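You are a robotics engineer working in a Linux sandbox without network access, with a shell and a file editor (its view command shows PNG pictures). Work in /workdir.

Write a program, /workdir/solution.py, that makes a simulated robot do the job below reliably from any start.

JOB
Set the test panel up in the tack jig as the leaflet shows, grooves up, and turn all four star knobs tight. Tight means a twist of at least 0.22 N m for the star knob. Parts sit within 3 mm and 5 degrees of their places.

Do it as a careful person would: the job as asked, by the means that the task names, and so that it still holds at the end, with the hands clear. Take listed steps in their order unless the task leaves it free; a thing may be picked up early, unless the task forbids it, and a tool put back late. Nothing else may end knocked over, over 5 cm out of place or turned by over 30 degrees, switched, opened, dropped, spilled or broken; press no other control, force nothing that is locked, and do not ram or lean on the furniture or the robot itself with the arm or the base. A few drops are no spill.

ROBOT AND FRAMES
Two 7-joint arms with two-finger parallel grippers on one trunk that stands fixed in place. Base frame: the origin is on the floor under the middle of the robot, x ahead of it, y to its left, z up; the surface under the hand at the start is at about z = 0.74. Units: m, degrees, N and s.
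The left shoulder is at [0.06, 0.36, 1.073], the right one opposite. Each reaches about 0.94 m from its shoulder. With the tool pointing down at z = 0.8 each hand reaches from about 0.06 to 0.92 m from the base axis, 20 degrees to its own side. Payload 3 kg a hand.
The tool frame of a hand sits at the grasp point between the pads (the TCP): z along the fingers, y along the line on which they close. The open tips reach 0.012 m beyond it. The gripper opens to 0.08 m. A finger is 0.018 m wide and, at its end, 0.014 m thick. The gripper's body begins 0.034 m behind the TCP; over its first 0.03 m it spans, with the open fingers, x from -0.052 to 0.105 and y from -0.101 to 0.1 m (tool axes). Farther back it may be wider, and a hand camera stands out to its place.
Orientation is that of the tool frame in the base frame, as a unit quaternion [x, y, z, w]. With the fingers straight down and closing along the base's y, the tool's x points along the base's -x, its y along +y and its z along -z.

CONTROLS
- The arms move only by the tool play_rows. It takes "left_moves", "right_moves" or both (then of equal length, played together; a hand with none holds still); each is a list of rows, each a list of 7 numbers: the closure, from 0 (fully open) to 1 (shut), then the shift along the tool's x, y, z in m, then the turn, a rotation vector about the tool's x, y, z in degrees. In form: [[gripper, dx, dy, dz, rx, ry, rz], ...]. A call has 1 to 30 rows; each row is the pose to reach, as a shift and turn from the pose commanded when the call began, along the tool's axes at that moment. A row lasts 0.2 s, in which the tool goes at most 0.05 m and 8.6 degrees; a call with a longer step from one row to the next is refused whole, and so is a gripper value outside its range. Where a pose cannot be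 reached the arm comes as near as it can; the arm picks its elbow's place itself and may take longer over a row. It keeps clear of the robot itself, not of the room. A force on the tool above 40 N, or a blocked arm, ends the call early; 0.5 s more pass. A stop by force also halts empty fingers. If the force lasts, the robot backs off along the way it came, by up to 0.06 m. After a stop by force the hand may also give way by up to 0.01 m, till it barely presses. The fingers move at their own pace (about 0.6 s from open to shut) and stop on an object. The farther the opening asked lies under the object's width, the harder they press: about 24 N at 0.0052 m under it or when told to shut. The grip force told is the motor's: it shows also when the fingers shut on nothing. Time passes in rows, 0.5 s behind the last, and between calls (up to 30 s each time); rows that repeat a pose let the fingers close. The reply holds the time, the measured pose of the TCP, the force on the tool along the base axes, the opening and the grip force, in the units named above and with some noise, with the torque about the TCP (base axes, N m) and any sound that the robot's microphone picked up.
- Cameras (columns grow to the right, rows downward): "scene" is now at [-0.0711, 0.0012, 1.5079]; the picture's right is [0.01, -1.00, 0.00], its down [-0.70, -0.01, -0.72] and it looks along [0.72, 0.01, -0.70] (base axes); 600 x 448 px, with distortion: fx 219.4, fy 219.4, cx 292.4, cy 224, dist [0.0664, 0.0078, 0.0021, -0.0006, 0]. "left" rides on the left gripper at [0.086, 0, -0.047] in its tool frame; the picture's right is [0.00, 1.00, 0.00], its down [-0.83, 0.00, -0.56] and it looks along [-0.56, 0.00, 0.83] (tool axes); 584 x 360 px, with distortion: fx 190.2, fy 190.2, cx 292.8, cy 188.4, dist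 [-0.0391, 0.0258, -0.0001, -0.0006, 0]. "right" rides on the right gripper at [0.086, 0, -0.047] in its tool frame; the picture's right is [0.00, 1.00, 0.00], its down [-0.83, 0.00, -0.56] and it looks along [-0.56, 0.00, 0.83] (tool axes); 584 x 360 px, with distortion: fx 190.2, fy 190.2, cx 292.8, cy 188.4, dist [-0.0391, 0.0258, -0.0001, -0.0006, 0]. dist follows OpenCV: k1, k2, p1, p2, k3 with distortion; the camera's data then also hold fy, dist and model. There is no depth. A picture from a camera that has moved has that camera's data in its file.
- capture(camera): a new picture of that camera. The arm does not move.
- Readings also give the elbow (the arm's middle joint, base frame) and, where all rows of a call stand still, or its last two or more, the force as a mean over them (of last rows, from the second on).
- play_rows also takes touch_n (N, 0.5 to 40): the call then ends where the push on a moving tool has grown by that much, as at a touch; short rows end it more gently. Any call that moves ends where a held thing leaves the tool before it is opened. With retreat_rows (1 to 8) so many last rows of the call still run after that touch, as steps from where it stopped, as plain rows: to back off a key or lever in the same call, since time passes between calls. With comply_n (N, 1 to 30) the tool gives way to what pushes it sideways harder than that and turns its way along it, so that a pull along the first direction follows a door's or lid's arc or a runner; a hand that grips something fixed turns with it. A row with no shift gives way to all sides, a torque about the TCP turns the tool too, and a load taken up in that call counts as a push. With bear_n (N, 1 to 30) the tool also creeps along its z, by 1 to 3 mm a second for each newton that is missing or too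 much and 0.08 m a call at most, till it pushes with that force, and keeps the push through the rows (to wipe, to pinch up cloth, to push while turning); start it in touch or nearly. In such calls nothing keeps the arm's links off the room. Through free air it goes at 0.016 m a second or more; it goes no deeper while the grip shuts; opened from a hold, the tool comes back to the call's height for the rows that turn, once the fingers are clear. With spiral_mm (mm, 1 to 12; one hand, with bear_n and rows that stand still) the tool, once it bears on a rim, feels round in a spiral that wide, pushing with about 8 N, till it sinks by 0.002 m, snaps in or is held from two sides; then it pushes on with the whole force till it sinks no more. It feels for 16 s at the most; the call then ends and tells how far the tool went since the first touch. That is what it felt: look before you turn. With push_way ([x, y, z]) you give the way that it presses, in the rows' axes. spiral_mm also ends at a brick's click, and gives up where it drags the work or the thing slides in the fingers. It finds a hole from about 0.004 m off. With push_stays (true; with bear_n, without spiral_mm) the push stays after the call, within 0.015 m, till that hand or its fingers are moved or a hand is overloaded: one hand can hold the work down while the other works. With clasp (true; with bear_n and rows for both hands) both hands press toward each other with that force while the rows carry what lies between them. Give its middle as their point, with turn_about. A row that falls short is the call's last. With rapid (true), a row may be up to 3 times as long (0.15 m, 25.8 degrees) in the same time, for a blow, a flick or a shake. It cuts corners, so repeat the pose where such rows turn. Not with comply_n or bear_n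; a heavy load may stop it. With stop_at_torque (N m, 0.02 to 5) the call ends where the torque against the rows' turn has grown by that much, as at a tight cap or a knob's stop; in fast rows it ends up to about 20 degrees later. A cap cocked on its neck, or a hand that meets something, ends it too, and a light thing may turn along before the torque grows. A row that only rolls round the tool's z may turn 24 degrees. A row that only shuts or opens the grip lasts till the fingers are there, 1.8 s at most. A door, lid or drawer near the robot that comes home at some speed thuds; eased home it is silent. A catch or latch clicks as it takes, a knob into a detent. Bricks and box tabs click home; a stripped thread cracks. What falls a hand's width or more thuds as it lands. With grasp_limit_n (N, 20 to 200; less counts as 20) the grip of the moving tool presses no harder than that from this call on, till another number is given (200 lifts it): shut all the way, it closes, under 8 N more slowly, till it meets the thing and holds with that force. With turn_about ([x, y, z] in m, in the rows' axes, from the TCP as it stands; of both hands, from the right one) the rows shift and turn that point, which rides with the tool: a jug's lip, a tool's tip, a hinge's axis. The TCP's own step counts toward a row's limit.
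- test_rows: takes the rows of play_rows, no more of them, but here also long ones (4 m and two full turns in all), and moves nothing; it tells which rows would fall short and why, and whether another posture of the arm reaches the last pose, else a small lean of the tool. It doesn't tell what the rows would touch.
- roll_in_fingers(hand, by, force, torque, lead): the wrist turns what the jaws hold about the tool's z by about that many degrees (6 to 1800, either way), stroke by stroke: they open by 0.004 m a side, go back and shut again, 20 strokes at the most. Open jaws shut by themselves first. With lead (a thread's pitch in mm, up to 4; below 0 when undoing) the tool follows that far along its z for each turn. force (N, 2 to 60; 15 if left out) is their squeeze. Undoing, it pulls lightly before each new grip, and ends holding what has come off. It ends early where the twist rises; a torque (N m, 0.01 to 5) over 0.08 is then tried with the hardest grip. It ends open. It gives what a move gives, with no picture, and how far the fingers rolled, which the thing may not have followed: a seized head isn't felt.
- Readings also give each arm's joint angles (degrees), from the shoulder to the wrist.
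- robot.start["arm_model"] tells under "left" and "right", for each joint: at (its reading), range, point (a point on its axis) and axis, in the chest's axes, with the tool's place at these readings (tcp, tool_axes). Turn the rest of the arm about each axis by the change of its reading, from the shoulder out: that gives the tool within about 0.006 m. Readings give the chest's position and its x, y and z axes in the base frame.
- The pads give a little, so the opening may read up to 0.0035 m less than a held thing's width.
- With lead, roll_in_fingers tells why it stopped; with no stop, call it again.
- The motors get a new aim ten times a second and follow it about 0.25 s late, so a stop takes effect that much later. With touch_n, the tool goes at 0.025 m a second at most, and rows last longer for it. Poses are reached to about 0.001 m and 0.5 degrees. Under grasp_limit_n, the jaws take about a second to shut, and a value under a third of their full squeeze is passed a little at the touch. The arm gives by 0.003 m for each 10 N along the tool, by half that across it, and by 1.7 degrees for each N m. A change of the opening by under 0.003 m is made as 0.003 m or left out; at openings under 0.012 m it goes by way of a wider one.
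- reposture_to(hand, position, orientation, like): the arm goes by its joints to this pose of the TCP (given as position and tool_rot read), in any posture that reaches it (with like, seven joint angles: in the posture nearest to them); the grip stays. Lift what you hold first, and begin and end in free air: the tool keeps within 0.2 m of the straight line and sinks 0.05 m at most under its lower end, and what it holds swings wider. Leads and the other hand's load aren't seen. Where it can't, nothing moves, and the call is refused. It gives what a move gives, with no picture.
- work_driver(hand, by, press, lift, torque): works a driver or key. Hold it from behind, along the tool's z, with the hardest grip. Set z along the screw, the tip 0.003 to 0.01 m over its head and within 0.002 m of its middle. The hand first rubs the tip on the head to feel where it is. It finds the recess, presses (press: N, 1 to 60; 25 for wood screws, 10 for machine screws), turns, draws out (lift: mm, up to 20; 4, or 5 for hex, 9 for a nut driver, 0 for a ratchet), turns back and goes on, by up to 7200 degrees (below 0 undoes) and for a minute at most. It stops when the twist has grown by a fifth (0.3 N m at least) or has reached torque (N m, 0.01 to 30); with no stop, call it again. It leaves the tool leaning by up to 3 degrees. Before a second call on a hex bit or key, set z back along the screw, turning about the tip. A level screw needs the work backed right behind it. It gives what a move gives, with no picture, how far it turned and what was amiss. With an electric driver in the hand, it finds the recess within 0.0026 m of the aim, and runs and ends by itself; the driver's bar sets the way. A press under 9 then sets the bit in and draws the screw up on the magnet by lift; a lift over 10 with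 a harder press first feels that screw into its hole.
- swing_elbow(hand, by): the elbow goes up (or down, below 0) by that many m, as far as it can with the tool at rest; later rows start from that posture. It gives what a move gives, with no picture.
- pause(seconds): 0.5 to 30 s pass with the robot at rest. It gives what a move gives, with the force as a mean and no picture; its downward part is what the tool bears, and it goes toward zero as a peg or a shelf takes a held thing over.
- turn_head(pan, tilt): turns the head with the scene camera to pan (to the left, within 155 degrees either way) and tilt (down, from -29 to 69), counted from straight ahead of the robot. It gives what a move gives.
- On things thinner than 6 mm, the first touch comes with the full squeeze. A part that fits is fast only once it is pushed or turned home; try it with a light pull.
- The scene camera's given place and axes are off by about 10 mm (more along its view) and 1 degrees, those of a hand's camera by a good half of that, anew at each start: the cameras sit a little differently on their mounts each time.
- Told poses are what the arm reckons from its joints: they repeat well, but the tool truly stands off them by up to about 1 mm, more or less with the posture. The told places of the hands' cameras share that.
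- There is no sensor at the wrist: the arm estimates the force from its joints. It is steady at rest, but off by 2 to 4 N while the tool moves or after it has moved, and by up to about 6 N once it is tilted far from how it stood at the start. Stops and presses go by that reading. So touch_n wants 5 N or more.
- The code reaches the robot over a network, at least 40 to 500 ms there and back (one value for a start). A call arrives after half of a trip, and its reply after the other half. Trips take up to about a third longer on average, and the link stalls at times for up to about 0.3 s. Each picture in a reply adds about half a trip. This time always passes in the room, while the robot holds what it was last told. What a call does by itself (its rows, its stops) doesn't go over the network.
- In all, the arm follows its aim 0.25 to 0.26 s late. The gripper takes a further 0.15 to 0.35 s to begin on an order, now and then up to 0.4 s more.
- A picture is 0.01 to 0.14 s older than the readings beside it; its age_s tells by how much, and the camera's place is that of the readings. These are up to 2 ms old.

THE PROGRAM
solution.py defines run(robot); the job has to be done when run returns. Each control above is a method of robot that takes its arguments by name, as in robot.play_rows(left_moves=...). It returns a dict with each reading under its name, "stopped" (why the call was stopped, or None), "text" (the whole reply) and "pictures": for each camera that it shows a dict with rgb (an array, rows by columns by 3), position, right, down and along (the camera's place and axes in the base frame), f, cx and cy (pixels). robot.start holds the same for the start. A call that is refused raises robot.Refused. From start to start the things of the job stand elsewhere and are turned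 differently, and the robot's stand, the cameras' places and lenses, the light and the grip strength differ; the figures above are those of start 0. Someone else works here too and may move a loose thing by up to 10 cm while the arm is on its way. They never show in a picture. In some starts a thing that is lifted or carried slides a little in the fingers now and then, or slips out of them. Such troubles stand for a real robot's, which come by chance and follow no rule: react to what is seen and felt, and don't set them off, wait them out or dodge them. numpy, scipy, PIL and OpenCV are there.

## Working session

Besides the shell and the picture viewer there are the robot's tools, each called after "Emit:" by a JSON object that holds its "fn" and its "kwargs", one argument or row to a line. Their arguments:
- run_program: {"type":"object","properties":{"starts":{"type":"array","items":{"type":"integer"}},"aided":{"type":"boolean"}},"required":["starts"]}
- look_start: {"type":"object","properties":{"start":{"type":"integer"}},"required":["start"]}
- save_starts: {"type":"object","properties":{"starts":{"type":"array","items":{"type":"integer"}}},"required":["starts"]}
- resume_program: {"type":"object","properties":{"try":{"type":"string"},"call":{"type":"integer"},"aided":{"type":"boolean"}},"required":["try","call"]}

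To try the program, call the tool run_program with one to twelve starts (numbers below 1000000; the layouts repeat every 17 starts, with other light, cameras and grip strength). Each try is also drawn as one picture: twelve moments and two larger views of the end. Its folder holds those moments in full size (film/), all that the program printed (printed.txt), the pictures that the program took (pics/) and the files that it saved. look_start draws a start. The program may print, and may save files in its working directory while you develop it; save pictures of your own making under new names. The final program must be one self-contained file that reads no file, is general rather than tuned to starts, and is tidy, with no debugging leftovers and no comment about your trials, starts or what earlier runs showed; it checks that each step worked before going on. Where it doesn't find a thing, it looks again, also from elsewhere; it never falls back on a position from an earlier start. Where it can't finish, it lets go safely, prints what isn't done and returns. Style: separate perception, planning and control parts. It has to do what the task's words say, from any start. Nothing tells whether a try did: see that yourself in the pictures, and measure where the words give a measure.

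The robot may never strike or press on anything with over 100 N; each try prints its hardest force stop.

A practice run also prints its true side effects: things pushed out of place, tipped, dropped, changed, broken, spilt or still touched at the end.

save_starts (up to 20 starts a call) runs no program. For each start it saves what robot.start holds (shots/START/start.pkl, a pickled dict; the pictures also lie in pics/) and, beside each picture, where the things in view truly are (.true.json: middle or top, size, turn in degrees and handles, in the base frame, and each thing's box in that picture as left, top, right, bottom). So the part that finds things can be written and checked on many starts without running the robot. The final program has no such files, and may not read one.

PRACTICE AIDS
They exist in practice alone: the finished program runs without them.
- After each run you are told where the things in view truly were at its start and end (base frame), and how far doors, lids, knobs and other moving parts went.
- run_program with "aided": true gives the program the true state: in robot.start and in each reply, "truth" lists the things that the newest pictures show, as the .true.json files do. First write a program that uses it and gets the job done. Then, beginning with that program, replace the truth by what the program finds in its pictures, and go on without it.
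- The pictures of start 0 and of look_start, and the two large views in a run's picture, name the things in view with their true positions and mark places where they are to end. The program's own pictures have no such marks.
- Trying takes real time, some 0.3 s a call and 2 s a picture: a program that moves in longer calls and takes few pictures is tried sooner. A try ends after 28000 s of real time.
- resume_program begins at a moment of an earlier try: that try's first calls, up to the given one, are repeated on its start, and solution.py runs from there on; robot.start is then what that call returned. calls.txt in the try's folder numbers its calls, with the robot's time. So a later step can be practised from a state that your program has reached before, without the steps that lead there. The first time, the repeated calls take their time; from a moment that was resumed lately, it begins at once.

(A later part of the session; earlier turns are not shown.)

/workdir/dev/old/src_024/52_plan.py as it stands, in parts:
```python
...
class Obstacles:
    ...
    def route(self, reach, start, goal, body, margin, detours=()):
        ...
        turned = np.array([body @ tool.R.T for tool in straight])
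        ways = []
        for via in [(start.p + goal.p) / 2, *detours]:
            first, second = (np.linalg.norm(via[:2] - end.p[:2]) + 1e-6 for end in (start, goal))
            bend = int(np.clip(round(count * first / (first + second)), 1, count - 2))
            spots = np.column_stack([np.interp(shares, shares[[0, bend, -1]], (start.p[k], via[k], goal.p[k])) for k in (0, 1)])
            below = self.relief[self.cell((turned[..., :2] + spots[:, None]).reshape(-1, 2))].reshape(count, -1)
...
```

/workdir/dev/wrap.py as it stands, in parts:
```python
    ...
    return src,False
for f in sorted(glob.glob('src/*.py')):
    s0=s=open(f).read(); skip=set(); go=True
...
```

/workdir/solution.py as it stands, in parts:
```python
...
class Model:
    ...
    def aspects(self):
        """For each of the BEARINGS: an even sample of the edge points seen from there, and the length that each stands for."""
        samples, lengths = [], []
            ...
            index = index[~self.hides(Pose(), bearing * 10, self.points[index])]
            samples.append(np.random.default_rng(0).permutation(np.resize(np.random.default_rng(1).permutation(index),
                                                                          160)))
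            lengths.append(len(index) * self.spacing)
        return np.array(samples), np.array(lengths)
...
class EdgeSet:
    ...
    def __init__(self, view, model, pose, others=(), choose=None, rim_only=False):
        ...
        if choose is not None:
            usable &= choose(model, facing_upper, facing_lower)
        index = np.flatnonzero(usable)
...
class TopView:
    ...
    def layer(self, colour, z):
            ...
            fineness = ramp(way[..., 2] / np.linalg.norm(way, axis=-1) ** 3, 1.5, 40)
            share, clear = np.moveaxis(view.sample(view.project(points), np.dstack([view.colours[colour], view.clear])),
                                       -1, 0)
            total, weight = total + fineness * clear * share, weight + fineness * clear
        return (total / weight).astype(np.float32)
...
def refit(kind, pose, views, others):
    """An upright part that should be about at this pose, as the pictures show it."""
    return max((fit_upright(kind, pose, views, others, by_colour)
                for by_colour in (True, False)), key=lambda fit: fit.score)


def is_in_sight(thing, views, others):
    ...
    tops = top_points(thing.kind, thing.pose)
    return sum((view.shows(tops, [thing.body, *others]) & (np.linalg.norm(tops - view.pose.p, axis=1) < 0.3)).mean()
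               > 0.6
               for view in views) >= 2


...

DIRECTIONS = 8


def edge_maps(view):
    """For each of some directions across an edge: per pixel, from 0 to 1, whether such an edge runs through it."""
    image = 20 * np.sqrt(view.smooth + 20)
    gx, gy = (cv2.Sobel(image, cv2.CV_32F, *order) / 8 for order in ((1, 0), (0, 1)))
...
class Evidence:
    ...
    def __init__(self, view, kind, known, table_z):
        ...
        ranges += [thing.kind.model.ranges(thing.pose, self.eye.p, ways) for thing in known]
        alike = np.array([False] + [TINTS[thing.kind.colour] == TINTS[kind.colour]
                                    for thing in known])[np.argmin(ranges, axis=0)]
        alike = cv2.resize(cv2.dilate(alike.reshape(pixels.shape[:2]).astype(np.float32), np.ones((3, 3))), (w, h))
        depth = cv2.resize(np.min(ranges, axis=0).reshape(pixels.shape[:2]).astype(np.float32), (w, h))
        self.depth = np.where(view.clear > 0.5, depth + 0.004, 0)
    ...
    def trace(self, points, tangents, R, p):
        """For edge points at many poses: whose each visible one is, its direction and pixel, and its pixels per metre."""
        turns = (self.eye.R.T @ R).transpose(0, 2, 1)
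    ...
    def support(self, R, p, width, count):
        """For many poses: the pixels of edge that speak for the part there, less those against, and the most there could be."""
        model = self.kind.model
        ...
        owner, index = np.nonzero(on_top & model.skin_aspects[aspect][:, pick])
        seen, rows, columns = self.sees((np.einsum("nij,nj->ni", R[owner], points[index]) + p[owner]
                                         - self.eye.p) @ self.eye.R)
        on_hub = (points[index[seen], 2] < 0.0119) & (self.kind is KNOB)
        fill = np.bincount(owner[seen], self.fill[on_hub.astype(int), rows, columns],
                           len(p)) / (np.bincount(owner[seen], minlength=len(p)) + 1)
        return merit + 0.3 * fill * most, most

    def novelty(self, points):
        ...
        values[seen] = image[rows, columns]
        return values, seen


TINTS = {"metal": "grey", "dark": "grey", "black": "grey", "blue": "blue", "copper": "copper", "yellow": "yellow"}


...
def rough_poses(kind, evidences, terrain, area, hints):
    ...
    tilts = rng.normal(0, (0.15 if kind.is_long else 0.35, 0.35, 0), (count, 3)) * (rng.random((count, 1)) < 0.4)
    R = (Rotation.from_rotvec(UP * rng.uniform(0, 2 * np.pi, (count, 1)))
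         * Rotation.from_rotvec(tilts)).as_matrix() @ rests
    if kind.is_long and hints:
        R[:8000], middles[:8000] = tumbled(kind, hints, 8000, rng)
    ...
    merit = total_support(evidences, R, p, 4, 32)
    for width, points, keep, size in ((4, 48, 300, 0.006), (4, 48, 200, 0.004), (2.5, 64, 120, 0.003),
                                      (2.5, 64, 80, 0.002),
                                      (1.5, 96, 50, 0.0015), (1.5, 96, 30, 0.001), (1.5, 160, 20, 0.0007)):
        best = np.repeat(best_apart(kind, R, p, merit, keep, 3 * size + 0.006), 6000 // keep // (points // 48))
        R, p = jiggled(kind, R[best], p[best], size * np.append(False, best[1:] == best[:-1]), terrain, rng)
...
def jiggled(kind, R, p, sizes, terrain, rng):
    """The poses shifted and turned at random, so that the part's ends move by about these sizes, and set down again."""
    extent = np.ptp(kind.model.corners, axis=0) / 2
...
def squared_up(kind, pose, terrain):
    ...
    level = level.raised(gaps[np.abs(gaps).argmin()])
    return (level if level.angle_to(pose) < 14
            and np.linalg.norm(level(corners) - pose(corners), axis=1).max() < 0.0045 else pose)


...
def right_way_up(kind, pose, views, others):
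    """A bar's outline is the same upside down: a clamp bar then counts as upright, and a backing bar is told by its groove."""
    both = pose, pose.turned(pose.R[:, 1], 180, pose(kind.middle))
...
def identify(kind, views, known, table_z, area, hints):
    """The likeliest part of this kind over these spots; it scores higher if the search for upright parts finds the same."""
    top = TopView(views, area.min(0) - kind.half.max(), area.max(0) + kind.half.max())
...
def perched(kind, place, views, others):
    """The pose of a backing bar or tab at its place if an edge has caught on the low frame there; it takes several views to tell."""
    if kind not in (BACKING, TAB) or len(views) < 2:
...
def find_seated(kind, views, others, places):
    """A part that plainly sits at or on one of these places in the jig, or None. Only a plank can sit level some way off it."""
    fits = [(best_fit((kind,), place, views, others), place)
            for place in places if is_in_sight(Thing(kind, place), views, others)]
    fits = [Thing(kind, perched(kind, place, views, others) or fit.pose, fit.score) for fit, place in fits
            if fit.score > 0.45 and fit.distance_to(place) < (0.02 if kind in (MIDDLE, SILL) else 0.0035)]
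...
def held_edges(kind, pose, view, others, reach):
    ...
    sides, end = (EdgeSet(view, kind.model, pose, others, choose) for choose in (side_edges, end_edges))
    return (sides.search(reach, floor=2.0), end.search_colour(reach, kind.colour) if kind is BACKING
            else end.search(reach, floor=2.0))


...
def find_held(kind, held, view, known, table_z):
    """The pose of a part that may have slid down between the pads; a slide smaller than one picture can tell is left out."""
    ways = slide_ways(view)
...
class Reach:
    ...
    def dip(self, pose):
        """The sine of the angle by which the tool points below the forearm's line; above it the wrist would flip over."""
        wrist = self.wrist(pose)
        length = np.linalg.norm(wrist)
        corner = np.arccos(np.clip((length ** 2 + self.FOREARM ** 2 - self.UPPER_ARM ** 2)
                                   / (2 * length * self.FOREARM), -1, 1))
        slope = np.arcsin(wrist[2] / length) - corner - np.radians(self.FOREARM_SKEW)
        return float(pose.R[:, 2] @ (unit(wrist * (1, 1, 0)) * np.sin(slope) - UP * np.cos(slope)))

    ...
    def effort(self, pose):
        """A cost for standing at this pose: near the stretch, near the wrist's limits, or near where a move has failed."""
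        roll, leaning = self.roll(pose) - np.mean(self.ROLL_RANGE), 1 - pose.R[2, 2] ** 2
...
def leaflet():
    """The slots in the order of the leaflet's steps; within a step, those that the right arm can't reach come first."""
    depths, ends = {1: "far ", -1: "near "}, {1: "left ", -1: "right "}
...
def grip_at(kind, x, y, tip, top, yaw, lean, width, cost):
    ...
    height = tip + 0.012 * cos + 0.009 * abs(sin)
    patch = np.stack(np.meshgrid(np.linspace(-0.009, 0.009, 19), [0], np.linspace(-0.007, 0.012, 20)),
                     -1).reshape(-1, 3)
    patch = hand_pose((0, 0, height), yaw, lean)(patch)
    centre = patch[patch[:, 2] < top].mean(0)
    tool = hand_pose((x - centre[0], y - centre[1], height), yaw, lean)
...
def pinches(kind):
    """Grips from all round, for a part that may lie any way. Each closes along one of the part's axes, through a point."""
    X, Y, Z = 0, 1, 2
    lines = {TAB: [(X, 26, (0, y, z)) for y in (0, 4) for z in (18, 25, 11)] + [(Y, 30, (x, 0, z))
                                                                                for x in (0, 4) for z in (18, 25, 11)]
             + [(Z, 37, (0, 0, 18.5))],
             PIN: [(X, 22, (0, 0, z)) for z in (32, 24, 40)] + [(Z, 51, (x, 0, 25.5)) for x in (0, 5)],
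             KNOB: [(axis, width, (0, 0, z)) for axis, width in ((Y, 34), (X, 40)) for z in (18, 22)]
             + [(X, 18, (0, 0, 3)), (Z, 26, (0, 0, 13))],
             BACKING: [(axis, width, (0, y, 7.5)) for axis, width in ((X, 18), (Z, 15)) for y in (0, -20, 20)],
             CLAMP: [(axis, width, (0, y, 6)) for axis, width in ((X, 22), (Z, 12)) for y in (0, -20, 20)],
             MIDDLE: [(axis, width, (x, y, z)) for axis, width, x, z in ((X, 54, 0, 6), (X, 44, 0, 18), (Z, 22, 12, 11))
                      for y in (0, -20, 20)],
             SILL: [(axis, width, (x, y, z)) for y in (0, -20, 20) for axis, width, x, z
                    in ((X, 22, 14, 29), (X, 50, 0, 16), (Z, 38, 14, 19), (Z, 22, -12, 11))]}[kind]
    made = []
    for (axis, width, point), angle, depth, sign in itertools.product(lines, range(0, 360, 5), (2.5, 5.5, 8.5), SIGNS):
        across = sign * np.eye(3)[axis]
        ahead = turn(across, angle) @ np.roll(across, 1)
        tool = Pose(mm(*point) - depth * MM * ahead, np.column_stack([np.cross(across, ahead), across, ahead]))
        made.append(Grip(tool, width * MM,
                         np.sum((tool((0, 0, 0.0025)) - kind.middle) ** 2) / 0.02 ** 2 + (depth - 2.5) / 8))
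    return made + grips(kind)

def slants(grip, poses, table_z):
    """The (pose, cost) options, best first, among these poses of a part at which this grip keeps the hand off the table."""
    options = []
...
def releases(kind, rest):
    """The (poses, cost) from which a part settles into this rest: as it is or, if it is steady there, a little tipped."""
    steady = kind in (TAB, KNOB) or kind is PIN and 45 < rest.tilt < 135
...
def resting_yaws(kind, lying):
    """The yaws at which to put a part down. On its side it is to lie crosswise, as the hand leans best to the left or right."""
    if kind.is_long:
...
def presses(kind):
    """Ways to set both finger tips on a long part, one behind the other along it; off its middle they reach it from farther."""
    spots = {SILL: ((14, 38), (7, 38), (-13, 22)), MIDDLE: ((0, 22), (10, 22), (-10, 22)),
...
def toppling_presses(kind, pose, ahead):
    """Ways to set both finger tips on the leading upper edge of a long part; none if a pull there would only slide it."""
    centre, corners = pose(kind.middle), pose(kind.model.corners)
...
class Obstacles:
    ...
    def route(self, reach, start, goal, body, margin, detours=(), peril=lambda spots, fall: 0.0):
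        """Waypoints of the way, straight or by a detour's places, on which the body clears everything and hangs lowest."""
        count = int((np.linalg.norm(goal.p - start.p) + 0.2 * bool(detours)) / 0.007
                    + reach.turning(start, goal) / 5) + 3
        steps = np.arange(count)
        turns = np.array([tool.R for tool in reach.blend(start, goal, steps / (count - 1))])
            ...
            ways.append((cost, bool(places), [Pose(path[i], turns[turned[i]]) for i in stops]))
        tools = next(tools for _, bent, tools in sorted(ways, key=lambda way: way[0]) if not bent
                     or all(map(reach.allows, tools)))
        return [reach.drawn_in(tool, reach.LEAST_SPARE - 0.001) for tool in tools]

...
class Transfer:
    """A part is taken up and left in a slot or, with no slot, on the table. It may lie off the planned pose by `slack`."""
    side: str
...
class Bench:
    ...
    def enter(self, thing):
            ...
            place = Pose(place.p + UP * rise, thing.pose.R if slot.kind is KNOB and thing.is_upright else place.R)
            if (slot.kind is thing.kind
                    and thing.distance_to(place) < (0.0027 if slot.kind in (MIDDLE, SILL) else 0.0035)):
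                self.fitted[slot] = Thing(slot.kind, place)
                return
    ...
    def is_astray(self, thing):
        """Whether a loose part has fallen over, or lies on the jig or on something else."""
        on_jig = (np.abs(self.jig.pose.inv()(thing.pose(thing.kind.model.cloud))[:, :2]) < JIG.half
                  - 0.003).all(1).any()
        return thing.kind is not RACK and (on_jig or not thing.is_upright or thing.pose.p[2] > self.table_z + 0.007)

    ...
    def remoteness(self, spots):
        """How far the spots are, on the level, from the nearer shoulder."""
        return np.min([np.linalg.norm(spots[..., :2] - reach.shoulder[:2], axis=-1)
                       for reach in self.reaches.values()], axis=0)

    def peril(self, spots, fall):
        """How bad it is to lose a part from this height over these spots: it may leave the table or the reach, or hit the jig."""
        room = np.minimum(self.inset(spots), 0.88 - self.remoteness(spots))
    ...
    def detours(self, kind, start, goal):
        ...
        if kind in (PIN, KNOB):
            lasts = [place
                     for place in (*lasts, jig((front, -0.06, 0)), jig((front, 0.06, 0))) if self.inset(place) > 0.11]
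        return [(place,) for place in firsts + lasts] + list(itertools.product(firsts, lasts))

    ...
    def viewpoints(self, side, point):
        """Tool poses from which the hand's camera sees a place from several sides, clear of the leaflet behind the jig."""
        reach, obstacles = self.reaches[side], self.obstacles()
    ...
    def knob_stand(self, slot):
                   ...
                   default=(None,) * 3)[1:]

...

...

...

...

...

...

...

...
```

```bash
cd /workdir/dev; cp -r src old/src_pretidy; cat > tidy1.py <<'EOF'
import glob
files={f:open(f).read() for f in glob.glob('src/*.py')}
def R(old,new):
    hits=[f for f,s in files.items() if old in s]
    assert len(hits)==1 and files[hits[0]].count(old)==1,(old,hits)
    files[hits[0]]=files[hits[0]].replace(old,new)
# geometry
R('''"""For each of the BEARINGS: an even sample of the edge points seen from there, and the length that each stands for."""''',
  '''"""For each of the BEARINGS: an even sample of the edge points seen from there, and the length of edge seen."""''')
R('''            samples.append(np.random.default_rng(0).permutation(np.resize(np.random.default_rng(1).permutation(index),
                                                                          160)))
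''','''            sample = np.resize(np.random.default_rng(1).permutation(index), 160)
            samples.append(np.random.default_rng(0).permutation(sample))
''')
# finding
R('''            share, clear = np.moveaxis(view.sample(view.project(points), np.dstack([view.colours[colour], view.clear])),
                                       -1, 0)
''','''            layers = np.dstack([view.colours[colour], view.clear])
            share, clear = np.moveaxis(view.sample(view.project(points), layers), -1, 0)
''')
R('''    return max((fit_upright(kind, pose, views, others, by_colour)
                for by_colour in (True, False)), key=lambda fit: fit.score)
''','''    fits = [fit_upright(kind, pose, views, others, by_colour) for by_colour in (True, False)]
    return max(fits, key=lambda fit: fit.score)
''')
R('''    return sum((view.shows(tops, [thing.body, *others]) & (np.linalg.norm(tops - view.pose.p, axis=1) < 0.3)).mean()
               > 0.6
               for view in views) >= 2
''','''    shares = [(view.shows(tops, [thing.body, *others]) & (np.linalg.norm(tops - view.pose.p, axis=1) < 0.3)).mean()
              for view in views]
    return sum(share > 0.6 for share in shares) >= 2
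''')
# search
R('''        alike = np.array([False] + [TINTS[thing.kind.colour] == TINTS[kind.colour]
                                    for thing in known])[np.argmin(ranges, axis=0)]
        alike = cv2.resize(cv2.dilate(alike.reshape(pixels.shape[:2]).astype(np.float32), np.ones((3, 3))), (w, h))
''','''        same_tint = np.array([False] + [TINTS[thing.kind.colour] == TINTS[kind.colour] for thing in known])
        alike = same_tint[np.argmin(ranges, axis=0)].reshape(pixels.shape[:2]).astype(np.float32)
        alike = cv2.resize(cv2.dilate(alike, np.ones((3, 3))), (w, h))
''')
R('''        seen, rows, columns = self.sees((np.einsum("nij,nj->ni", R[owner], points[index]) + p[owner]
                                         - self.eye.p) @ self.eye.R)
        on_hub = (points[index[seen], 2] < 0.0119) & (self.kind is KNOB)
        fill = np.bincount(owner[seen], self.fill[on_hub.astype(int), rows, columns],
                           len(p)) / (np.bincount(owner[seen], minlength=len(p)) + 1)
''','''        placed = np.einsum("nij,nj->ni", R[owner], points[index]) + p[owner]
        seen, rows, columns = self.sees((placed - self.eye.p) @ self.eye.R)
        on_hub = (points[index[seen], 2] < 0.0119) & (self.kind is KNOB)
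        fills = self.fill[on_hub.astype(int), rows, columns]
        fill = np.bincount(owner[seen], fills, len(p)) / (np.bincount(owner[seen], minlength=len(p)) + 1)
''')
R('''DIRECTIONS = 8
''','''DIRECTIONS = 8
TINTS = {"metal": "grey", "dark": "grey", "black": "grey", "blue": "blue", "copper": "copper", "yellow": "yellow"}
# For each round of breeding poses: the edges' leeway in pixels, the edge points tried, the poses kept, and the step.
BREEDING = ((4, 48, 300, 0.006), (4, 48, 200, 0.004), (2.5, 64, 120, 0.003), (2.5, 64, 80, 0.002),
            (1.5, 96, 50, 0.0015), (1.5, 96, 30, 0.001), (1.5, 160, 20, 0.0007))
''')
R('''        return values, seen


TINTS = {"metal": "grey", "dark": "grey", "black": "grey", "blue": "blue", "copper": "copper", "yellow": "yellow"}
''','''        return values, seen
''')
R('''    for width, points, keep, size in ((4, 48, 300, 0.006), (4, 48, 200, 0.004), (2.5, 64, 120, 0.003),
                                      (2.5, 64, 80, 0.002),
                                      (1.5, 96, 50, 0.0015), (1.5, 96, 30, 0.001), (1.5, 160, 20, 0.0007)):
''','''    for width, points, keep, size in BREEDING:
''')
R('''    R = (Rotation.from_rotvec(UP * rng.uniform(0, 2 * np.pi, (count, 1)))
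         * Rotation.from_rotvec(tilts)).as_matrix() @ rests
''','''    yaws = UP * rng.uniform(0, 2 * np.pi, (count, 1))
    R = (Rotation.from_rotvec(yaws) * Rotation.from_rotvec(tilts)).as_matrix() @ rests
''')
R('''    return (level if level.angle_to(pose) < 14
            and np.linalg.norm(level(corners) - pose(corners), axis=1).max() < 0.0045 else pose)
''','''    change = np.linalg.norm(level(corners) - pose(corners), axis=1).max()
    return level if level.angle_to(pose) < 14 and change < 0.0045 else pose
''')
R('''"""For edge points at many poses: whose each visible one is, its direction and pixel, and its pixels per metre."""''',
  '''"""For the visible edge points of many poses: whose each is, its direction and pixel, and pixels per metre."""''')
R('''"""For many poses: the pixels of edge that speak for the part there, less those against, and the most there could be."""''',
  '''"""For many poses: the pixels of edge that speak for the part there less those against, and all its edge."""''')
R('''"""The poses shifted and turned at random, so that the part's ends move by about these sizes, and set down again."""''',
  '''"""The poses shifted and turned at random, moving the part's ends by about these sizes, and set down again."""''')
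R('''"""A bar's outline is the same upside down: a clamp bar then counts as upright, and a backing bar is told by its groove."""''',
  '''"""A bar's outline is the same upside down: a clamp bar works either way, a backing bar is told by its groove."""''')
R('''"""The likeliest part of this kind over these spots; it scores higher if the search for upright parts finds the same."""''',
  '''"""The likeliest part of this kind over these spots; it scores higher if the search for upright parts agrees."""''')
R('''"""The pose of a backing bar or tab at its place if an edge has caught on the low frame there; it takes several views to tell."""''',
  '''"""The pose of a backing bar or tab that has caught on the low frame at its place; it takes several views."""''')
R('''"""A part that plainly sits at or on one of these places in the jig, or None. Only a plank can sit level some way off it."""''',
  '''"""A part that plainly sits at or on one of these places in the jig, or None. Only a plank may be some way off."""''')
R('''    fits = [(best_fit((kind,), place, views, others), place)
            for place in places if is_in_sight(Thing(kind, place), views, others)]
''','''    places = [place for place in places if is_in_sight(Thing(kind, place), views, others)]
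    fits = [(best_fit((kind,), place, views, others), place) for place in places]
''')
# held
R('''    return (sides.search(reach, floor=2.0), end.search_colour(reach, kind.colour) if kind is BACKING
            else end.search(reach, floor=2.0))
''','''    end = end.search_colour(reach, kind.colour) if kind is BACKING else end.search(reach, floor=2.0)
    return sides.search(reach, floor=2.0), end
''')
R('''"""The pose of a part that may have slid down between the pads; a slide smaller than one picture can tell is left out."""''',
  '''"""The pose of a part that may have slid down between the pads; a slide too small to be sure of is left out."""''')
# reach
R('''"""The sine of the angle by which the tool points below the forearm's line; above it the wrist would flip over."""''',
  '''"""The sine of the angle by which the tool points below the forearm's line; above it the wrist would flip."""''')
R('''        corner = np.arccos(np.clip((length ** 2 + self.FOREARM ** 2 - self.UPPER_ARM ** 2)
                                   / (2 * length * self.FOREARM), -1, 1))
        slope = np.arcsin(wrist[2] / length) - corner - np.radians(self.FOREARM_SKEW)
''','''        cosine = (length ** 2 + self.FOREARM ** 2 - self.UPPER_ARM ** 2) / (2 * length * self.FOREARM)
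        slope = np.arcsin(wrist[2] / length) - np.arccos(np.clip(cosine, -1, 1)) - np.radians(self.FOREARM_SKEW)
''')
R('''"""A cost for standing at this pose: near the stretch, near the wrist's limits, or near where a move has failed."""''',
  '''"""A cost for standing at this pose: near the stretch, near the wrist's limits, or where a move has failed."""''')
# plan
R('''"""The slots in the order of the leaflet's steps; within a step, those that the right arm can't reach come first."""''',
  '''"""The slots in the order of the leaflet's steps; within a step, those out of the right arm's reach come first."""''')
R('''    patch = np.stack(np.meshgrid(np.linspace(-0.009, 0.009, 19), [0], np.linspace(-0.007, 0.012, 20)),
                     -1).reshape(-1, 3)
    patch = hand_pose((0, 0, height), yaw, lean)(patch)
''','''    pad = np.stack(np.meshgrid(np.linspace(-0.009, 0.009, 19), [0], np.linspace(-0.007, 0.012, 20)), -1)
    patch = hand_pose((0, 0, height), yaw, lean)(pad.reshape(-1, 3))
''')
R('''"""Grips from all round, for a part that may lie any way. Each closes along one of the part's axes, through a point."""''',
  '''"""Grips from all round, for a part that may lie any way. Each closes along one of its axes, through a point."""''')
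R('''    lines = {TAB: [(X, 26, (0, y, z)) for y in (0, 4) for z in (18, 25, 11)] + [(Y, 30, (x, 0, z))
                                                                                for x in (0, 4) for z in (18, 25, 11)]
             + [(Z, 37, (0, 0, 18.5))],
             PIN: [(X, 22, (0, 0, z)) for z in (32, 24, 40)] + [(Z, 51, (x, 0, 25.5)) for x in (0, 5)],
             KNOB: [(axis, width, (0, 0, z)) for axis, width in ((Y, 34), (X, 40)) for z in (18, 22)]
             + [(X, 18, (0, 0, 3)), (Z, 26, (0, 0, 13))],
             BACKING: [(axis, width, (0, y, 7.5)) for axis, width in ((X, 18), (Z, 15)) for y in (0, -20, 20)],
             CLAMP: [(axis, width, (0, y, 6)) for axis, width in ((X, 22), (Z, 12)) for y in (0, -20, 20)],
             MIDDLE: [(axis, width, (x, y, z)) for axis, width, x, z in ((X, 54, 0, 6), (X, 44, 0, 18), (Z, 22, 12, 11))
                      for y in (0, -20, 20)],
             SILL: [(axis, width, (x, y, z)) for y in (0, -20, 20) for axis, width, x, z
                    in ((X, 22, 14, 29), (X, 50, 0, 16), (Z, 38, 14, 19), (Z, 22, -12, 11))]}[kind]
''','''    along = (0, -20, 20)
    lines = {
        TAB: [*((X, 26, (0, y, z)) for y in (0, 4) for z in (18, 25, 11)),
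              *((Y, 30, (x, 0, z)) for x in (0, 4) for z in (18, 25, 11)), (Z, 37, (0, 0, 18.5))],
        PIN: [(X, 22, (0, 0, z)) for z in (32, 24, 40)] + [(Z, 51, (x, 0, 25.5)) for x in (0, 5)],
        KNOB: [*((axis, width, (0, 0, z)) for axis, width in ((Y, 34), (X, 40)) for z in (18, 22)),
               (X, 18, (0, 0, 3)), (Z, 26, (0, 0, 13))],
        BACKING: [(axis, width, (0, y, 7.5)) for axis, width in ((X, 18), (Z, 15)) for y in along],
        CLAMP: [(axis, width, (0, y, 6)) for axis, width in ((X, 22), (Z, 12)) for y in along],
        MIDDLE: [(axis, width, (x, y, z))
                 for axis, width, x, z in ((X, 54, 0, 6), (X, 44, 0, 18), (Z, 22, 12, 11)) for y in along],
        SILL: [(axis, width, (x, y, z)) for y in along
               for axis, width, x, z in ((X, 22, 14, 29), (X, 50, 0, 16), (Z, 38, 14, 19), (Z, 22, -12, 11))],
    }[kind]
''')
R('''        made.append(Grip(tool, width * MM,
                         np.sum((tool((0, 0, 0.0025)) - kind.middle) ** 2) / 0.02 ** 2 + (depth - 2.5) / 8))
''','''        off_middle = np.sum((tool((0, 0, 0.0025)) - kind.middle) ** 2) / 0.02 ** 2
        made.append(Grip(tool, width * MM, off_middle + (depth - 2.5) / 8))
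''')
R('''"""The (pose, cost) options, best first, among these poses of a part at which this grip keeps the hand off the table."""''',
  '''"""The (pose, cost) options, best first, among these poses of a part at which this grip stays off the table."""''')
R('''"""The (poses, cost) from which a part settles into this rest: as it is or, if it is steady there, a little tipped."""''',
  '''"""The (poses, cost) from which a part settles into this rest: as it is or, if steady there, a little tipped."""''')
R('''"""The yaws at which to put a part down. On its side it is to lie crosswise, as the hand leans best to the left or right."""''',
  '''"""The yaws at which to put a part down. On its side it is to lie crosswise, as the hand leans best sideways."""''')
R('''"""Ways to set both finger tips on a long part, one behind the other along it; off its middle they reach it from farther."""''',
  '''"""Ways to set both finger tips on a long part, in a line along it; off its middle they reach it from farther."""''')
R('''    made = []
    for yaw, lean, (x, z), end in itertools.product((0, 180), (0, -12, -24, -30, -35, -40, -44, -48, 12, 24, 30, 34),
                                                    spots, (0, -1, 1)):
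''','''    leans, made = (0, -12, -24, -30, -35, -40, -44, -48, 12, 24, 30, 34), []
    for yaw, lean, (x, z), end in itertools.product((0, 180), leans, spots, (0, -1, 1)):
''')
R('''"""Ways to set both finger tips on the leading upper edge of a long part; none if a pull there would only slide it."""''',
  '''"""Ways to set both finger tips on the leading upper edge of a long part; none if a pull would only slide it."""''')
R('''"""Waypoints of the way, straight or by a detour's places, on which the body clears everything and hangs lowest."""
        count = int((np.linalg.norm(goal.p - start.p) + 0.2 * bool(detours)) / 0.007
                    + reach.turning(start, goal) / 5) + 3
''','''"""Waypoints of the way, straight or by a detour, on which the body clears everything and hangs lowest."""
        longest = np.linalg.norm(goal.p - start.p) + 0.2 * bool(detours)
        count = int(longest / 0.007 + reach.turning(start, goal) / 5) + 3
''')
R('''        tools = next(tools for _, bent, tools in sorted(ways, key=lambda way: way[0]) if not bent
                     or all(map(reach.allows, tools)))
''','''        ways.sort(key=lambda way: way[0])
        tools = next(tools for _, bent, tools in ways if not bent or all(map(reach.allows, tools)))
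''')
# bench
R('''"""A part is taken up and left in a slot or, with no slot, on the table. It may lie off the planned pose by `slack`."""''',
  '''"""A part is taken up and left in a slot or, with none, on the table. It may be off the planned pose by `slack`."""''')
R('''            if (slot.kind is thing.kind
                    and thing.distance_to(place) < (0.0027 if slot.kind in (MIDDLE, SILL) else 0.0035)):
''','''            most_off = 0.0027 if slot.kind in (MIDDLE, SILL) else 0.0035
            if slot.kind is thing.kind and thing.distance_to(place) < most_off:
''')
R('''        on_jig = (np.abs(self.jig.pose.inv()(thing.pose(thing.kind.model.cloud))[:, :2]) < JIG.half
                  - 0.003).all(1).any()
''','''        points = self.jig.pose.inv()(thing.pose(thing.kind.model.cloud))
        on_jig = (np.abs(points[:, :2]) < JIG.half - 0.003).all(1).any()
''')
R('''        return np.min([np.linalg.norm(spots[..., :2] - reach.shoulder[:2], axis=-1)
                       for reach in self.reaches.values()], axis=0)
''','''        shoulders = [reach.shoulder[:2] for reach in self.reaches.values()]
        return np.min([np.linalg.norm(spots[..., :2] - shoulder, axis=-1) for shoulder in shoulders], axis=0)
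''')
R('''"""How bad it is to lose a part from this height over these spots: it may leave the table or the reach, or hit the jig."""''',
  '''"""How bad a fall from this height over these spots is: the part may get out of reach, or hit the jig."""''')
R('''            lasts = [place
                     for place in (*lasts, jig((front, -0.06, 0)), jig((front, 0.06, 0))) if self.inset(place) > 0.11]
''','''            lasts += [jig((front, -0.06, 0)), jig((front, 0.06, 0))]
            lasts = [place for place in lasts if self.inset(place) > 0.11]
''')
R('''"""Tool poses from which the hand's camera sees a place from several sides, clear of the leaflet behind the jig."""''',
  '''"""Tool poses from which the camera sees a place from several sides, clear of the leaflet behind the jig."""''')
R('''        return min((row for row in stands if row[2]), key=lambda row: 3 * row[0].cost + row[2].cost,
                   default=(None,) * 3)[1:]
''','''        rows = [(3 * grip.cost + stand.cost, side, stand) for grip, side, stand in stands if stand]
        return min(rows, key=lambda row: row[0])[1:] if rows else (None, None)
''')
R('''"""Whether a part could stand at this pose, with this gap to everything else and this border to the table's edge."""''',
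  '''"""Whether a part could stand at this pose, with this gap to all else and this border to the table's edge."""''')
R('''"""Free poses on the table that these arms reach well, the roomy ones first: before the jig for both arms, beside it for one."""''',
  '''"""Free poses on the table, the roomy ones first: before the jig for both arms, or beside it for one."""''')
R('''        return (self.fit(things, slot) or self.relay(things, slot) or self.drag(things)
                or self.fit(things, slot, np.inf)
                or self.relay(things, slot, np.inf)
                or next(filter(None, (self.tidy(t) or self.work_free(t) for t in things)), None))
''','''        return (self.fit(things, slot) or self.relay(things, slot) or self.drag(things)
                or self.fit(things, slot, np.inf) or self.relay(things, slot, np.inf)
                or next(filter(None, (self.tidy(thing) or self.work_free(thing) for thing in things)), None))
''')
R('''        best = None
        for thing in things:
            obstacles = self.obstacles(thing)
            for grip, (side, reach) in itertools.product(sorted(grips(thing.kind), key=lambda grip: grip.cost),
                                                         self.reaches.items()):
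''','''        best, leaving_gaps = None, (0.0025,) if slot else (0.005, 0.0025)
        for thing in things:
            obstacles, ranked = self.obstacles(thing), sorted(grips(thing.kind), key=lambda grip: grip.cost)
            for grip, (side, reach) in itertools.product(ranked, self.reaches.items()):
''')
R('''                leave = (take
                         and best_stand(reach, grip, options, obstacles, (0.0025,) if slot else (0.005, 0.0025), 0.06))
''','''                leave = take and best_stand(reach, grip, options, obstacles, leaving_gaps, 0.06)
''')
R('''        options = [option for spot in self.free_spots(plan.thing, (plan.side,), 4)
                   for option in alike(plan.thing.kind, spot)]
        aside = plan.slot and best_stand(self.reaches[plan.side], plan.grip, options,
                                         self.obstacles(plan.thing), (0.005,), 0.06)
''','''        thing, reach = plan.thing, self.reaches[plan.side]
        options = [option for spot in self.free_spots(thing, (plan.side,), 4) for option in alike(thing.kind, spot)]
        aside = plan.slot and best_stand(reach, plan.grip, options, self.obstacles(thing), (0.005,), 0.06)
''')
R('''"""A move that sets a part down on a free spot: upright, or else in a way that lets the next move right it further."""''',
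  '''"""A move that sets a part down on a free spot: upright, or else so that the next move can right it further."""''')
R('''        ways = [(grip.cost + options[0][1] + leaves[0][1] + extra, grip, leaves[0][0], leaves[0][1] + extra)
                for poses, extra in releases(kind, rest)
                for grip, options in takes.items() if (leaves := slants(grip, poses, 0))]
''','''        ways = []
        for (poses, extra), (grip, options) in itertools.product(releases(kind, rest), takes.items()):
            for lying, cost in slants(grip, poses, 0)[:1]:
                ways.append((grip.cost + options[0][1] + cost + extra, grip, lying, cost + extra))
''')
R('''            if ((pose.turned(forward, 90).tilt < pose.tilt or kind is CLAMP)
                    and self.has_room(kind, Pose(foot + shift, np.column_stack([ahead, forward, UP])),
                                      obstacles, 0.006)):
''','''            helps = pose.turned(forward, 90).tilt < pose.tilt or kind is CLAMP
            landing = Pose(foot + shift, np.column_stack([ahead, forward, UP]))
            if helps and self.has_room(kind, landing, obstacles, 0.006):
''')
R('''"""For a part that leans too much for any grip: one that suits it once the closing pads have turned it more level."""''',
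  '''"""For a part that leans too much for any grip: one that suits it once the closing pads have levelled it."""''')
R('''"""The (shift of the finger tips, travel of the part) that give it more room, the best first; a pin rolls half as far."""''',
  '''"""The (finger tips' shift, part's travel) that give it more room, the best first; a pin rolls half as far."""''')
R('''            if (abs(shift @ rolling) < 0.0185 and self.inset(end) > min(self.inset(thing.centre), 0.04)
                and self.remoteness(end) < 0.86
                    and all(gap(travel * share) > min(gap(0), 0.002) - 0.0007 for share in (0.1, 0.3, 0.6, 1))):
''','''            stays_near = self.inset(end) > min(self.inset(thing.centre), 0.04) and self.remoteness(end) < 0.86
            if (stays_near and abs(shift @ rolling) < 0.0185
                    and all(gap(travel * share) > min(gap(0), 0.002) - 0.0007 for share in (0.1, 0.3, 0.6, 1))):
''')
R('''            def is_easy(shift):
                stand = best_stand(reach, grip, alike(thing.kind, thing.pose.shifted(shift)), obstacles,
                                   TAKING_GAPS[:1], HOVER)
                return stand and stand.cost < limit
''','''            def is_easy(shift):
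                options = alike(thing.kind, thing.pose.shifted(shift))
                stand = best_stand(reach, grip, options, obstacles, TAKING_GAPS[:1], HOVER)
                return stand and stand.cost < limit

            def is_free(shift):
                gap = min(0.006, np.linalg.norm(shift) / 3 - 0.002)
                return self.has_room(thing.kind, thing.pose.shifted(shift), obstacles, gap)
''')
R('''                if is_easy(end) and all(self.has_room(thing.kind, thing.pose.shifted(v), obstacles,
                                                      min(0.006, np.linalg.norm(v) / 3 - 0.002)) for v in way[::-1]):
                    borne = {press: list(itertools.takewhile(lambda v: bears(press, v), way)) for press in usable}
                    press = max(usable, key=lambda press: len(borne[press]))
                    if (len(borne[press]) == len(way)
                            or len(borne[press]) > 5 and np.linalg.norm(borne[press][-1] - corner) > 0.025):
                        return Drag(side, thing, press, [corner, borne[press][-1]])
''','''                if is_easy(end) and all(map(is_free, way[::-1])):
                    borne = {press: list(itertools.takewhile(lambda v: bears(press, v), way)) for press in usable}
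                    press, part = max(borne.items(), key=lambda item: len(item[1]))
                    if len(part) == len(way) or len(part) > 5 and np.linalg.norm(part[-1] - corner) > 0.025:
                        return Drag(side, thing, press, [corner, part[-1]])
''')
# arm
R('''        spots = np.stack(np.meshgrid(np.arange(0.58, 0.92, 0.01), np.arange(-0.5, 0.5, 0.01), [table_z]),
                         -1).reshape(-1, 3)
''','''        grid = np.meshgrid(np.arange(0.58, 0.92, 0.01), np.arange(-0.5, 0.5, 0.01), [table_z])
        spots = np.stack(grid, -1).reshape(-1, 3)
''')
R('''"""Go through the poses, one to a row; tells whether all rows ran. Not free, the tool may be touching something."""''',
  '''"""Go through the poses, one to a row; tells whether all rows ran. Not free, the tool may be in touch."""''')
R('''"""Turn what is between the fingers stroke by stroke; gives the degrees rolled, and ends with the fingers open."""''',
  '''"""Turn what is between the fingers stroke by stroke; gives the degrees rolled, and ends with them open."""''')
R('''"""Waypoints that keep the hand and its load clear of all that is known, and well clear while something is missing."""''',
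  '''"""Waypoints that keep the hand and its load clear of all that is known, and higher if a thing is missing."""''')
# scout
R('''"""Find the jig, fit each hand's camera to it, and find the parts. `jig_for` is the jig as each arm reckons it."""''',
  '''"""Find the jig, fit each hand's camera to it, and find the parts. `jig_for` is the jig as each arm has it."""''')
R('''            arm = self.crew.use(side)
            rough = self.jig_for[side] = self.measure_jig(arm, rough)
            stands = ((0.78, 0.36, -90, -5), (0.80, 0.30, 0, 0), (0.64, 0.30, 0, -15))
            views += self.crew.pictures_from(arm, [hand_pose((x, arm.reach.sign * y, rough.p[2] + 0.17),
                                                             arm.reach.sign * yaw, lean)
                                                   for x, y, yaw, lean in stands])
''','''            arm = self.crew.use(side)
            rough = self.jig_for[side] = self.measure_jig(arm, rough)
            poses = [hand_pose((x, arm.reach.sign * y, rough.p[2] + 0.17), arm.reach.sign * yaw, lean)
                     for x, y, yaw, lean in ((0.78, 0.36, -90, -5), (0.80, 0.30, 0, 0), (0.64, 0.30, 0, -15))]
            views += self.crew.pictures_from(arm, poses)
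''')
R('''        s, views = arm.reach.sign, []
        for stands in ((((-0.03, 0, 0.13), 0, 0), ((-0.07, 0, 0.125), 0, 20), ((-0.02, s * 0.03, 0.135), -90, 0),
                        ((-0.04, s * 0.05, 0.14), -180, 0)),
                       (((-0.04, 0, 0.16), -135, 0), ((-0.04, s * 0.02, 0.16), -45, 5),
                        ((-0.03, s * 0.03, 0.15), 45, 0))):
            views += self.crew.pictures_from(arm, [hand_pose(rough.p + offset, s * yaw, lean)
                                                   for offset, yaw, lean in stands])
''','''        first = ((-30, 0, 130, 0, 0), (-70, 0, 125, 0, 20), (-20, 30, 135, -90, 0), (-40, 50, 140, -180, 0))
        more = ((-40, 0, 160, -135, 0), (-40, 20, 160, -45, 5), (-30, 30, 150, 45, 0))
        sign, views = arm.reach.sign, []
        for stands in (first, more):
            poses = [hand_pose(rough.p + mm(x, sign * y, z), sign * yaw, lean) for x, y, z, yaw, lean in stands]
            views += self.crew.pictures_from(arm, poses)
''')
R('''        seen = (best_fit((KNOB,), expected, views, others) if slot.kind is KNOB
                else fit_upright(slot.kind, expected, views, others, False))
''','''        if slot.kind is KNOB:
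            seen = best_fit((KNOB,), expected, views, others)
        else:
            seen = fit_upright(slot.kind, expected, views, others, by_colour=False)
''')
R('''        return (seen.score > least_score and np.linalg.norm(off.p) < most_off
                and (slot.kind in (PIN, KNOB) or abs(off.yaw) < 5)
                and not perched(slot.kind, expected, views, others))
''','''        in_place = np.linalg.norm(off.p) < most_off and (slot.kind in (PIN, KNOB) or abs(off.yaw) < 5)
        return seen.score > least_score and in_place and not perched(slot.kind, expected, views, others)
''')
R('''"""See that a part that has just been let go sits in its slot: from here if that leaves no doubt, else from all round."""''',
  '''"""See that a part just let go sits in its slot: from here if that leaves no doubt, else from all round."""''')
R('''            place = next((place for place in places
                          if all(np.linalg.norm((place - other)[:2]) > 0.05 for other in visited)), None)
            if place is None:
                print("Not found:", ", ".join(thing.kind.name for thing in bench.missing))
                bench.missing = []
                return
            visited.append(place)
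            unchecked.append((self.look_round(place), place))
''','''            places = [place for place in places if all(np.linalg.norm((place - other)[:2]) > 0.05 for other in visited)]
            if not places:
                print("Not found:", ", ".join(thing.kind.name for thing in bench.missing))
                bench.missing = []
                return
            visited.append(places[0])
            unchecked.append((self.look_round(places[0]), places[0]))
''')
R('''"""The likeliest such thing that the pictures show within this radius of the place, at an open slot or anywhere."""''',
  '''"""The likeliest such thing that the pictures show within this radius of the place, at a slot or anywhere."""''')
# work
R('''            if (not max(move.grip.width - 0.005 - move.slack, 0.007) < arm.opening < move.grip.width
                    + 0.003 + move.slack):
''','''            narrowest, widest = move.grip.width - 0.005 - move.slack, move.grip.width + 0.003 + move.slack
            if not max(narrowest, 0.007) < arm.opening < widest:
''')
R('''"""From a picture over the slot: the tool's pose that brings the load to its place, and which end has swung up (0 for none)."""''',
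  '''"""From a picture: the tool's pose that brings the load to its place, and which end has swung up, or 0."""''')
R('''        if abs(arm.opening - move.grip.width + 0.001) > 0.0045 or swing > 12 or swing > 2.5 and not (
                arm.reach.allows(tool) and bench.obstacles(move.thing).clearance(tool, move.leave.opening) > 0):
''','''        hindered = swing > 2.5 and not (
            arm.reach.allows(tool) and bench.obstacles(move.thing).clearance(tool, move.leave.opening) > 0)
        if abs(arm.opening - move.grip.width + 0.001) > 0.0045 or swing > 12 or hindered:
''')
R('''            seen = best_fit((KNOB,), jig @ slot.place, [self.crew.picture_from(arm, tool.raised(0.04))],
                            bench.bodies(knob))
''','''            view = self.crew.picture_from(arm, tool.raised(0.04))
            seen = best_fit((KNOB,), jig @ slot.place, [view], bench.bodies(knob))
''')
R('''            reached = arm.move(tool.turned(UP, wrap(seen.pose.yaw - stand.part.yaw, 60), axis),
                               step=0.01, rest=2, touch_n=15)
''','''            on_lobes = tool.turned(UP, wrap(seen.pose.yaw - stand.part.yaw, 60), axis)
            reached = arm.move(on_lobes, step=0.01, rest=2, touch_n=15)
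''')
R('''        self.scout.get_bearings()
        self.finish()

    def finish(self):
        bench, handler''','''        self.scout.get_bearings()
        self.finish()

    def finish(self):
        """Fill the slots, tighten the knobs and look the whole over, as often as that finds something amiss."""
        bench, handler''')
for f,s in files.items(): open(f,'w').write(s)
EOF
python tidy1.py && python final.py && awk 'length>120{print FILENAME": "FNR": "length": "$0}' /workdir/solution.py
```

```text
undefined []
unused in jig_edges {'facing_upper'}
unused in plate_edges {'facing_lower', 'facing_upper'}
unused in top_edges {'facing_lower', 'facing_upper'}
unused attrs set()
2837 lines; longest 120 over 130: 0
```

```bash
cd /workdir/dev; sed -i 's/(model, facing_upper, facing_lower)/(model, facing_lower)/g' src/*.py; grep -n "facing_upper" src/*.py; grep -n "facing_upper" x_dev.py x_stress.py lib.py t_*.py 2>/dev/null | head; python final.py; cat build.py; python - <<'EOF'
import importlib.util,time
t=time.time()
sp=importlib.util.spec_from_file_location('s','/workdir/solution.py'); m=importlib.util.module_from_spec(sp); 
import sys; sys.modules['s']=m; sp.loader.exec_module(m)
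print('load',time.time()-t)
import glob
src=open('doc.py').read()+open('hdr.py').read()+'\n'.join(open(f).read() for f in sorted(glob.glob('old/src_pretidy/*.py')))
import types
o=types.ModuleType('o'); sys.modules['o']=o; exec(compile(src,'o','exec'),o.__dict__)
import numpy as np
for k in 'BACKING TAB MIDDLE SILL PIN CLAMP KNOB'.split():
    for fn in ('grips','pinches','presses'):
        if fn=='presses' and not getattr(m,k).is_long: continue
        a,b=getattr(m,fn)(getattr(m,k)),getattr(o,fn)(getattr(o,k))
        print(k,fn,len(a),len(a)==len(b) and all(np.allclose(x.tool.p,y.tool.p) and np.allclose(x.tool.R,y.tool.R) and x.cost==y.cost and x.width==y.width for x,y in zip(a,b)))
print((m.TAB.model.aspects[0]==o.TAB.model.aspects[0]).all())
EOF
```

```text
src/30_edges.py:120:        facing_upper = ((model.upper @ pose.R.T) * to_eye).sum(1)
src/30_edges.py:122:        outline = facing_upper * facing_lower < 0
src/30_edges.py:123:        usable = outline | (model.sharp & (np.maximum(facing_upper, facing_lower) > 0))
src/30_edges.py:134:        front = np.where((facing_upper > 0)[:, None], model.upper, model.lower)[self.index]
src/30_edges.py:135:        back = np.where((facing_upper > 0)[:, None], model.lower, model.upper)[self.index]
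undefined []
unused in plate_edges {'facing_lower'}
unused in top_edges {'facing_lower'}
unused attrs set()
2837 lines; longest 120 over 130: 0
import sys,glob,os
here=os.path.dirname(os.path.abspath(__file__))
parts=[open(here+'/doc.py').read().rstrip()+'\n\n' if os.path.exists(here+'/doc.py') else '',open(here+'/hdr.py').read().rstrip()]
s=parts[0]+parts[1]
for f in sorted(glob.glob(here+'/src/*.py'))+sys.argv[1:]: s+='\n\n\n'+open(f).read().strip()
open('/workdir/solution.py','w').write(s+'\n')
compile(s,'solution.py','exec')
load 0.5602631568908691
BACKING grips 40 True
BACKING pinches 2632 True
BACKING presses 64 True
TAB grips 40 True
TAB pinches 5656 True
MIDDLE grips 36 True
MIDDLE pinches 3924 True
MIDDLE presses 88 True
SILL grips 80 True
SILL pinches 5264 True
SILL presses 82 True
PIN grips 60 True
PIN pinches 2220 True
CLAMP grips 40 True
CLAMP pinches 2632 True
CLAMP presses 88 True
KNOB grips 7 True
KNOB pinches 2599 True
True
```

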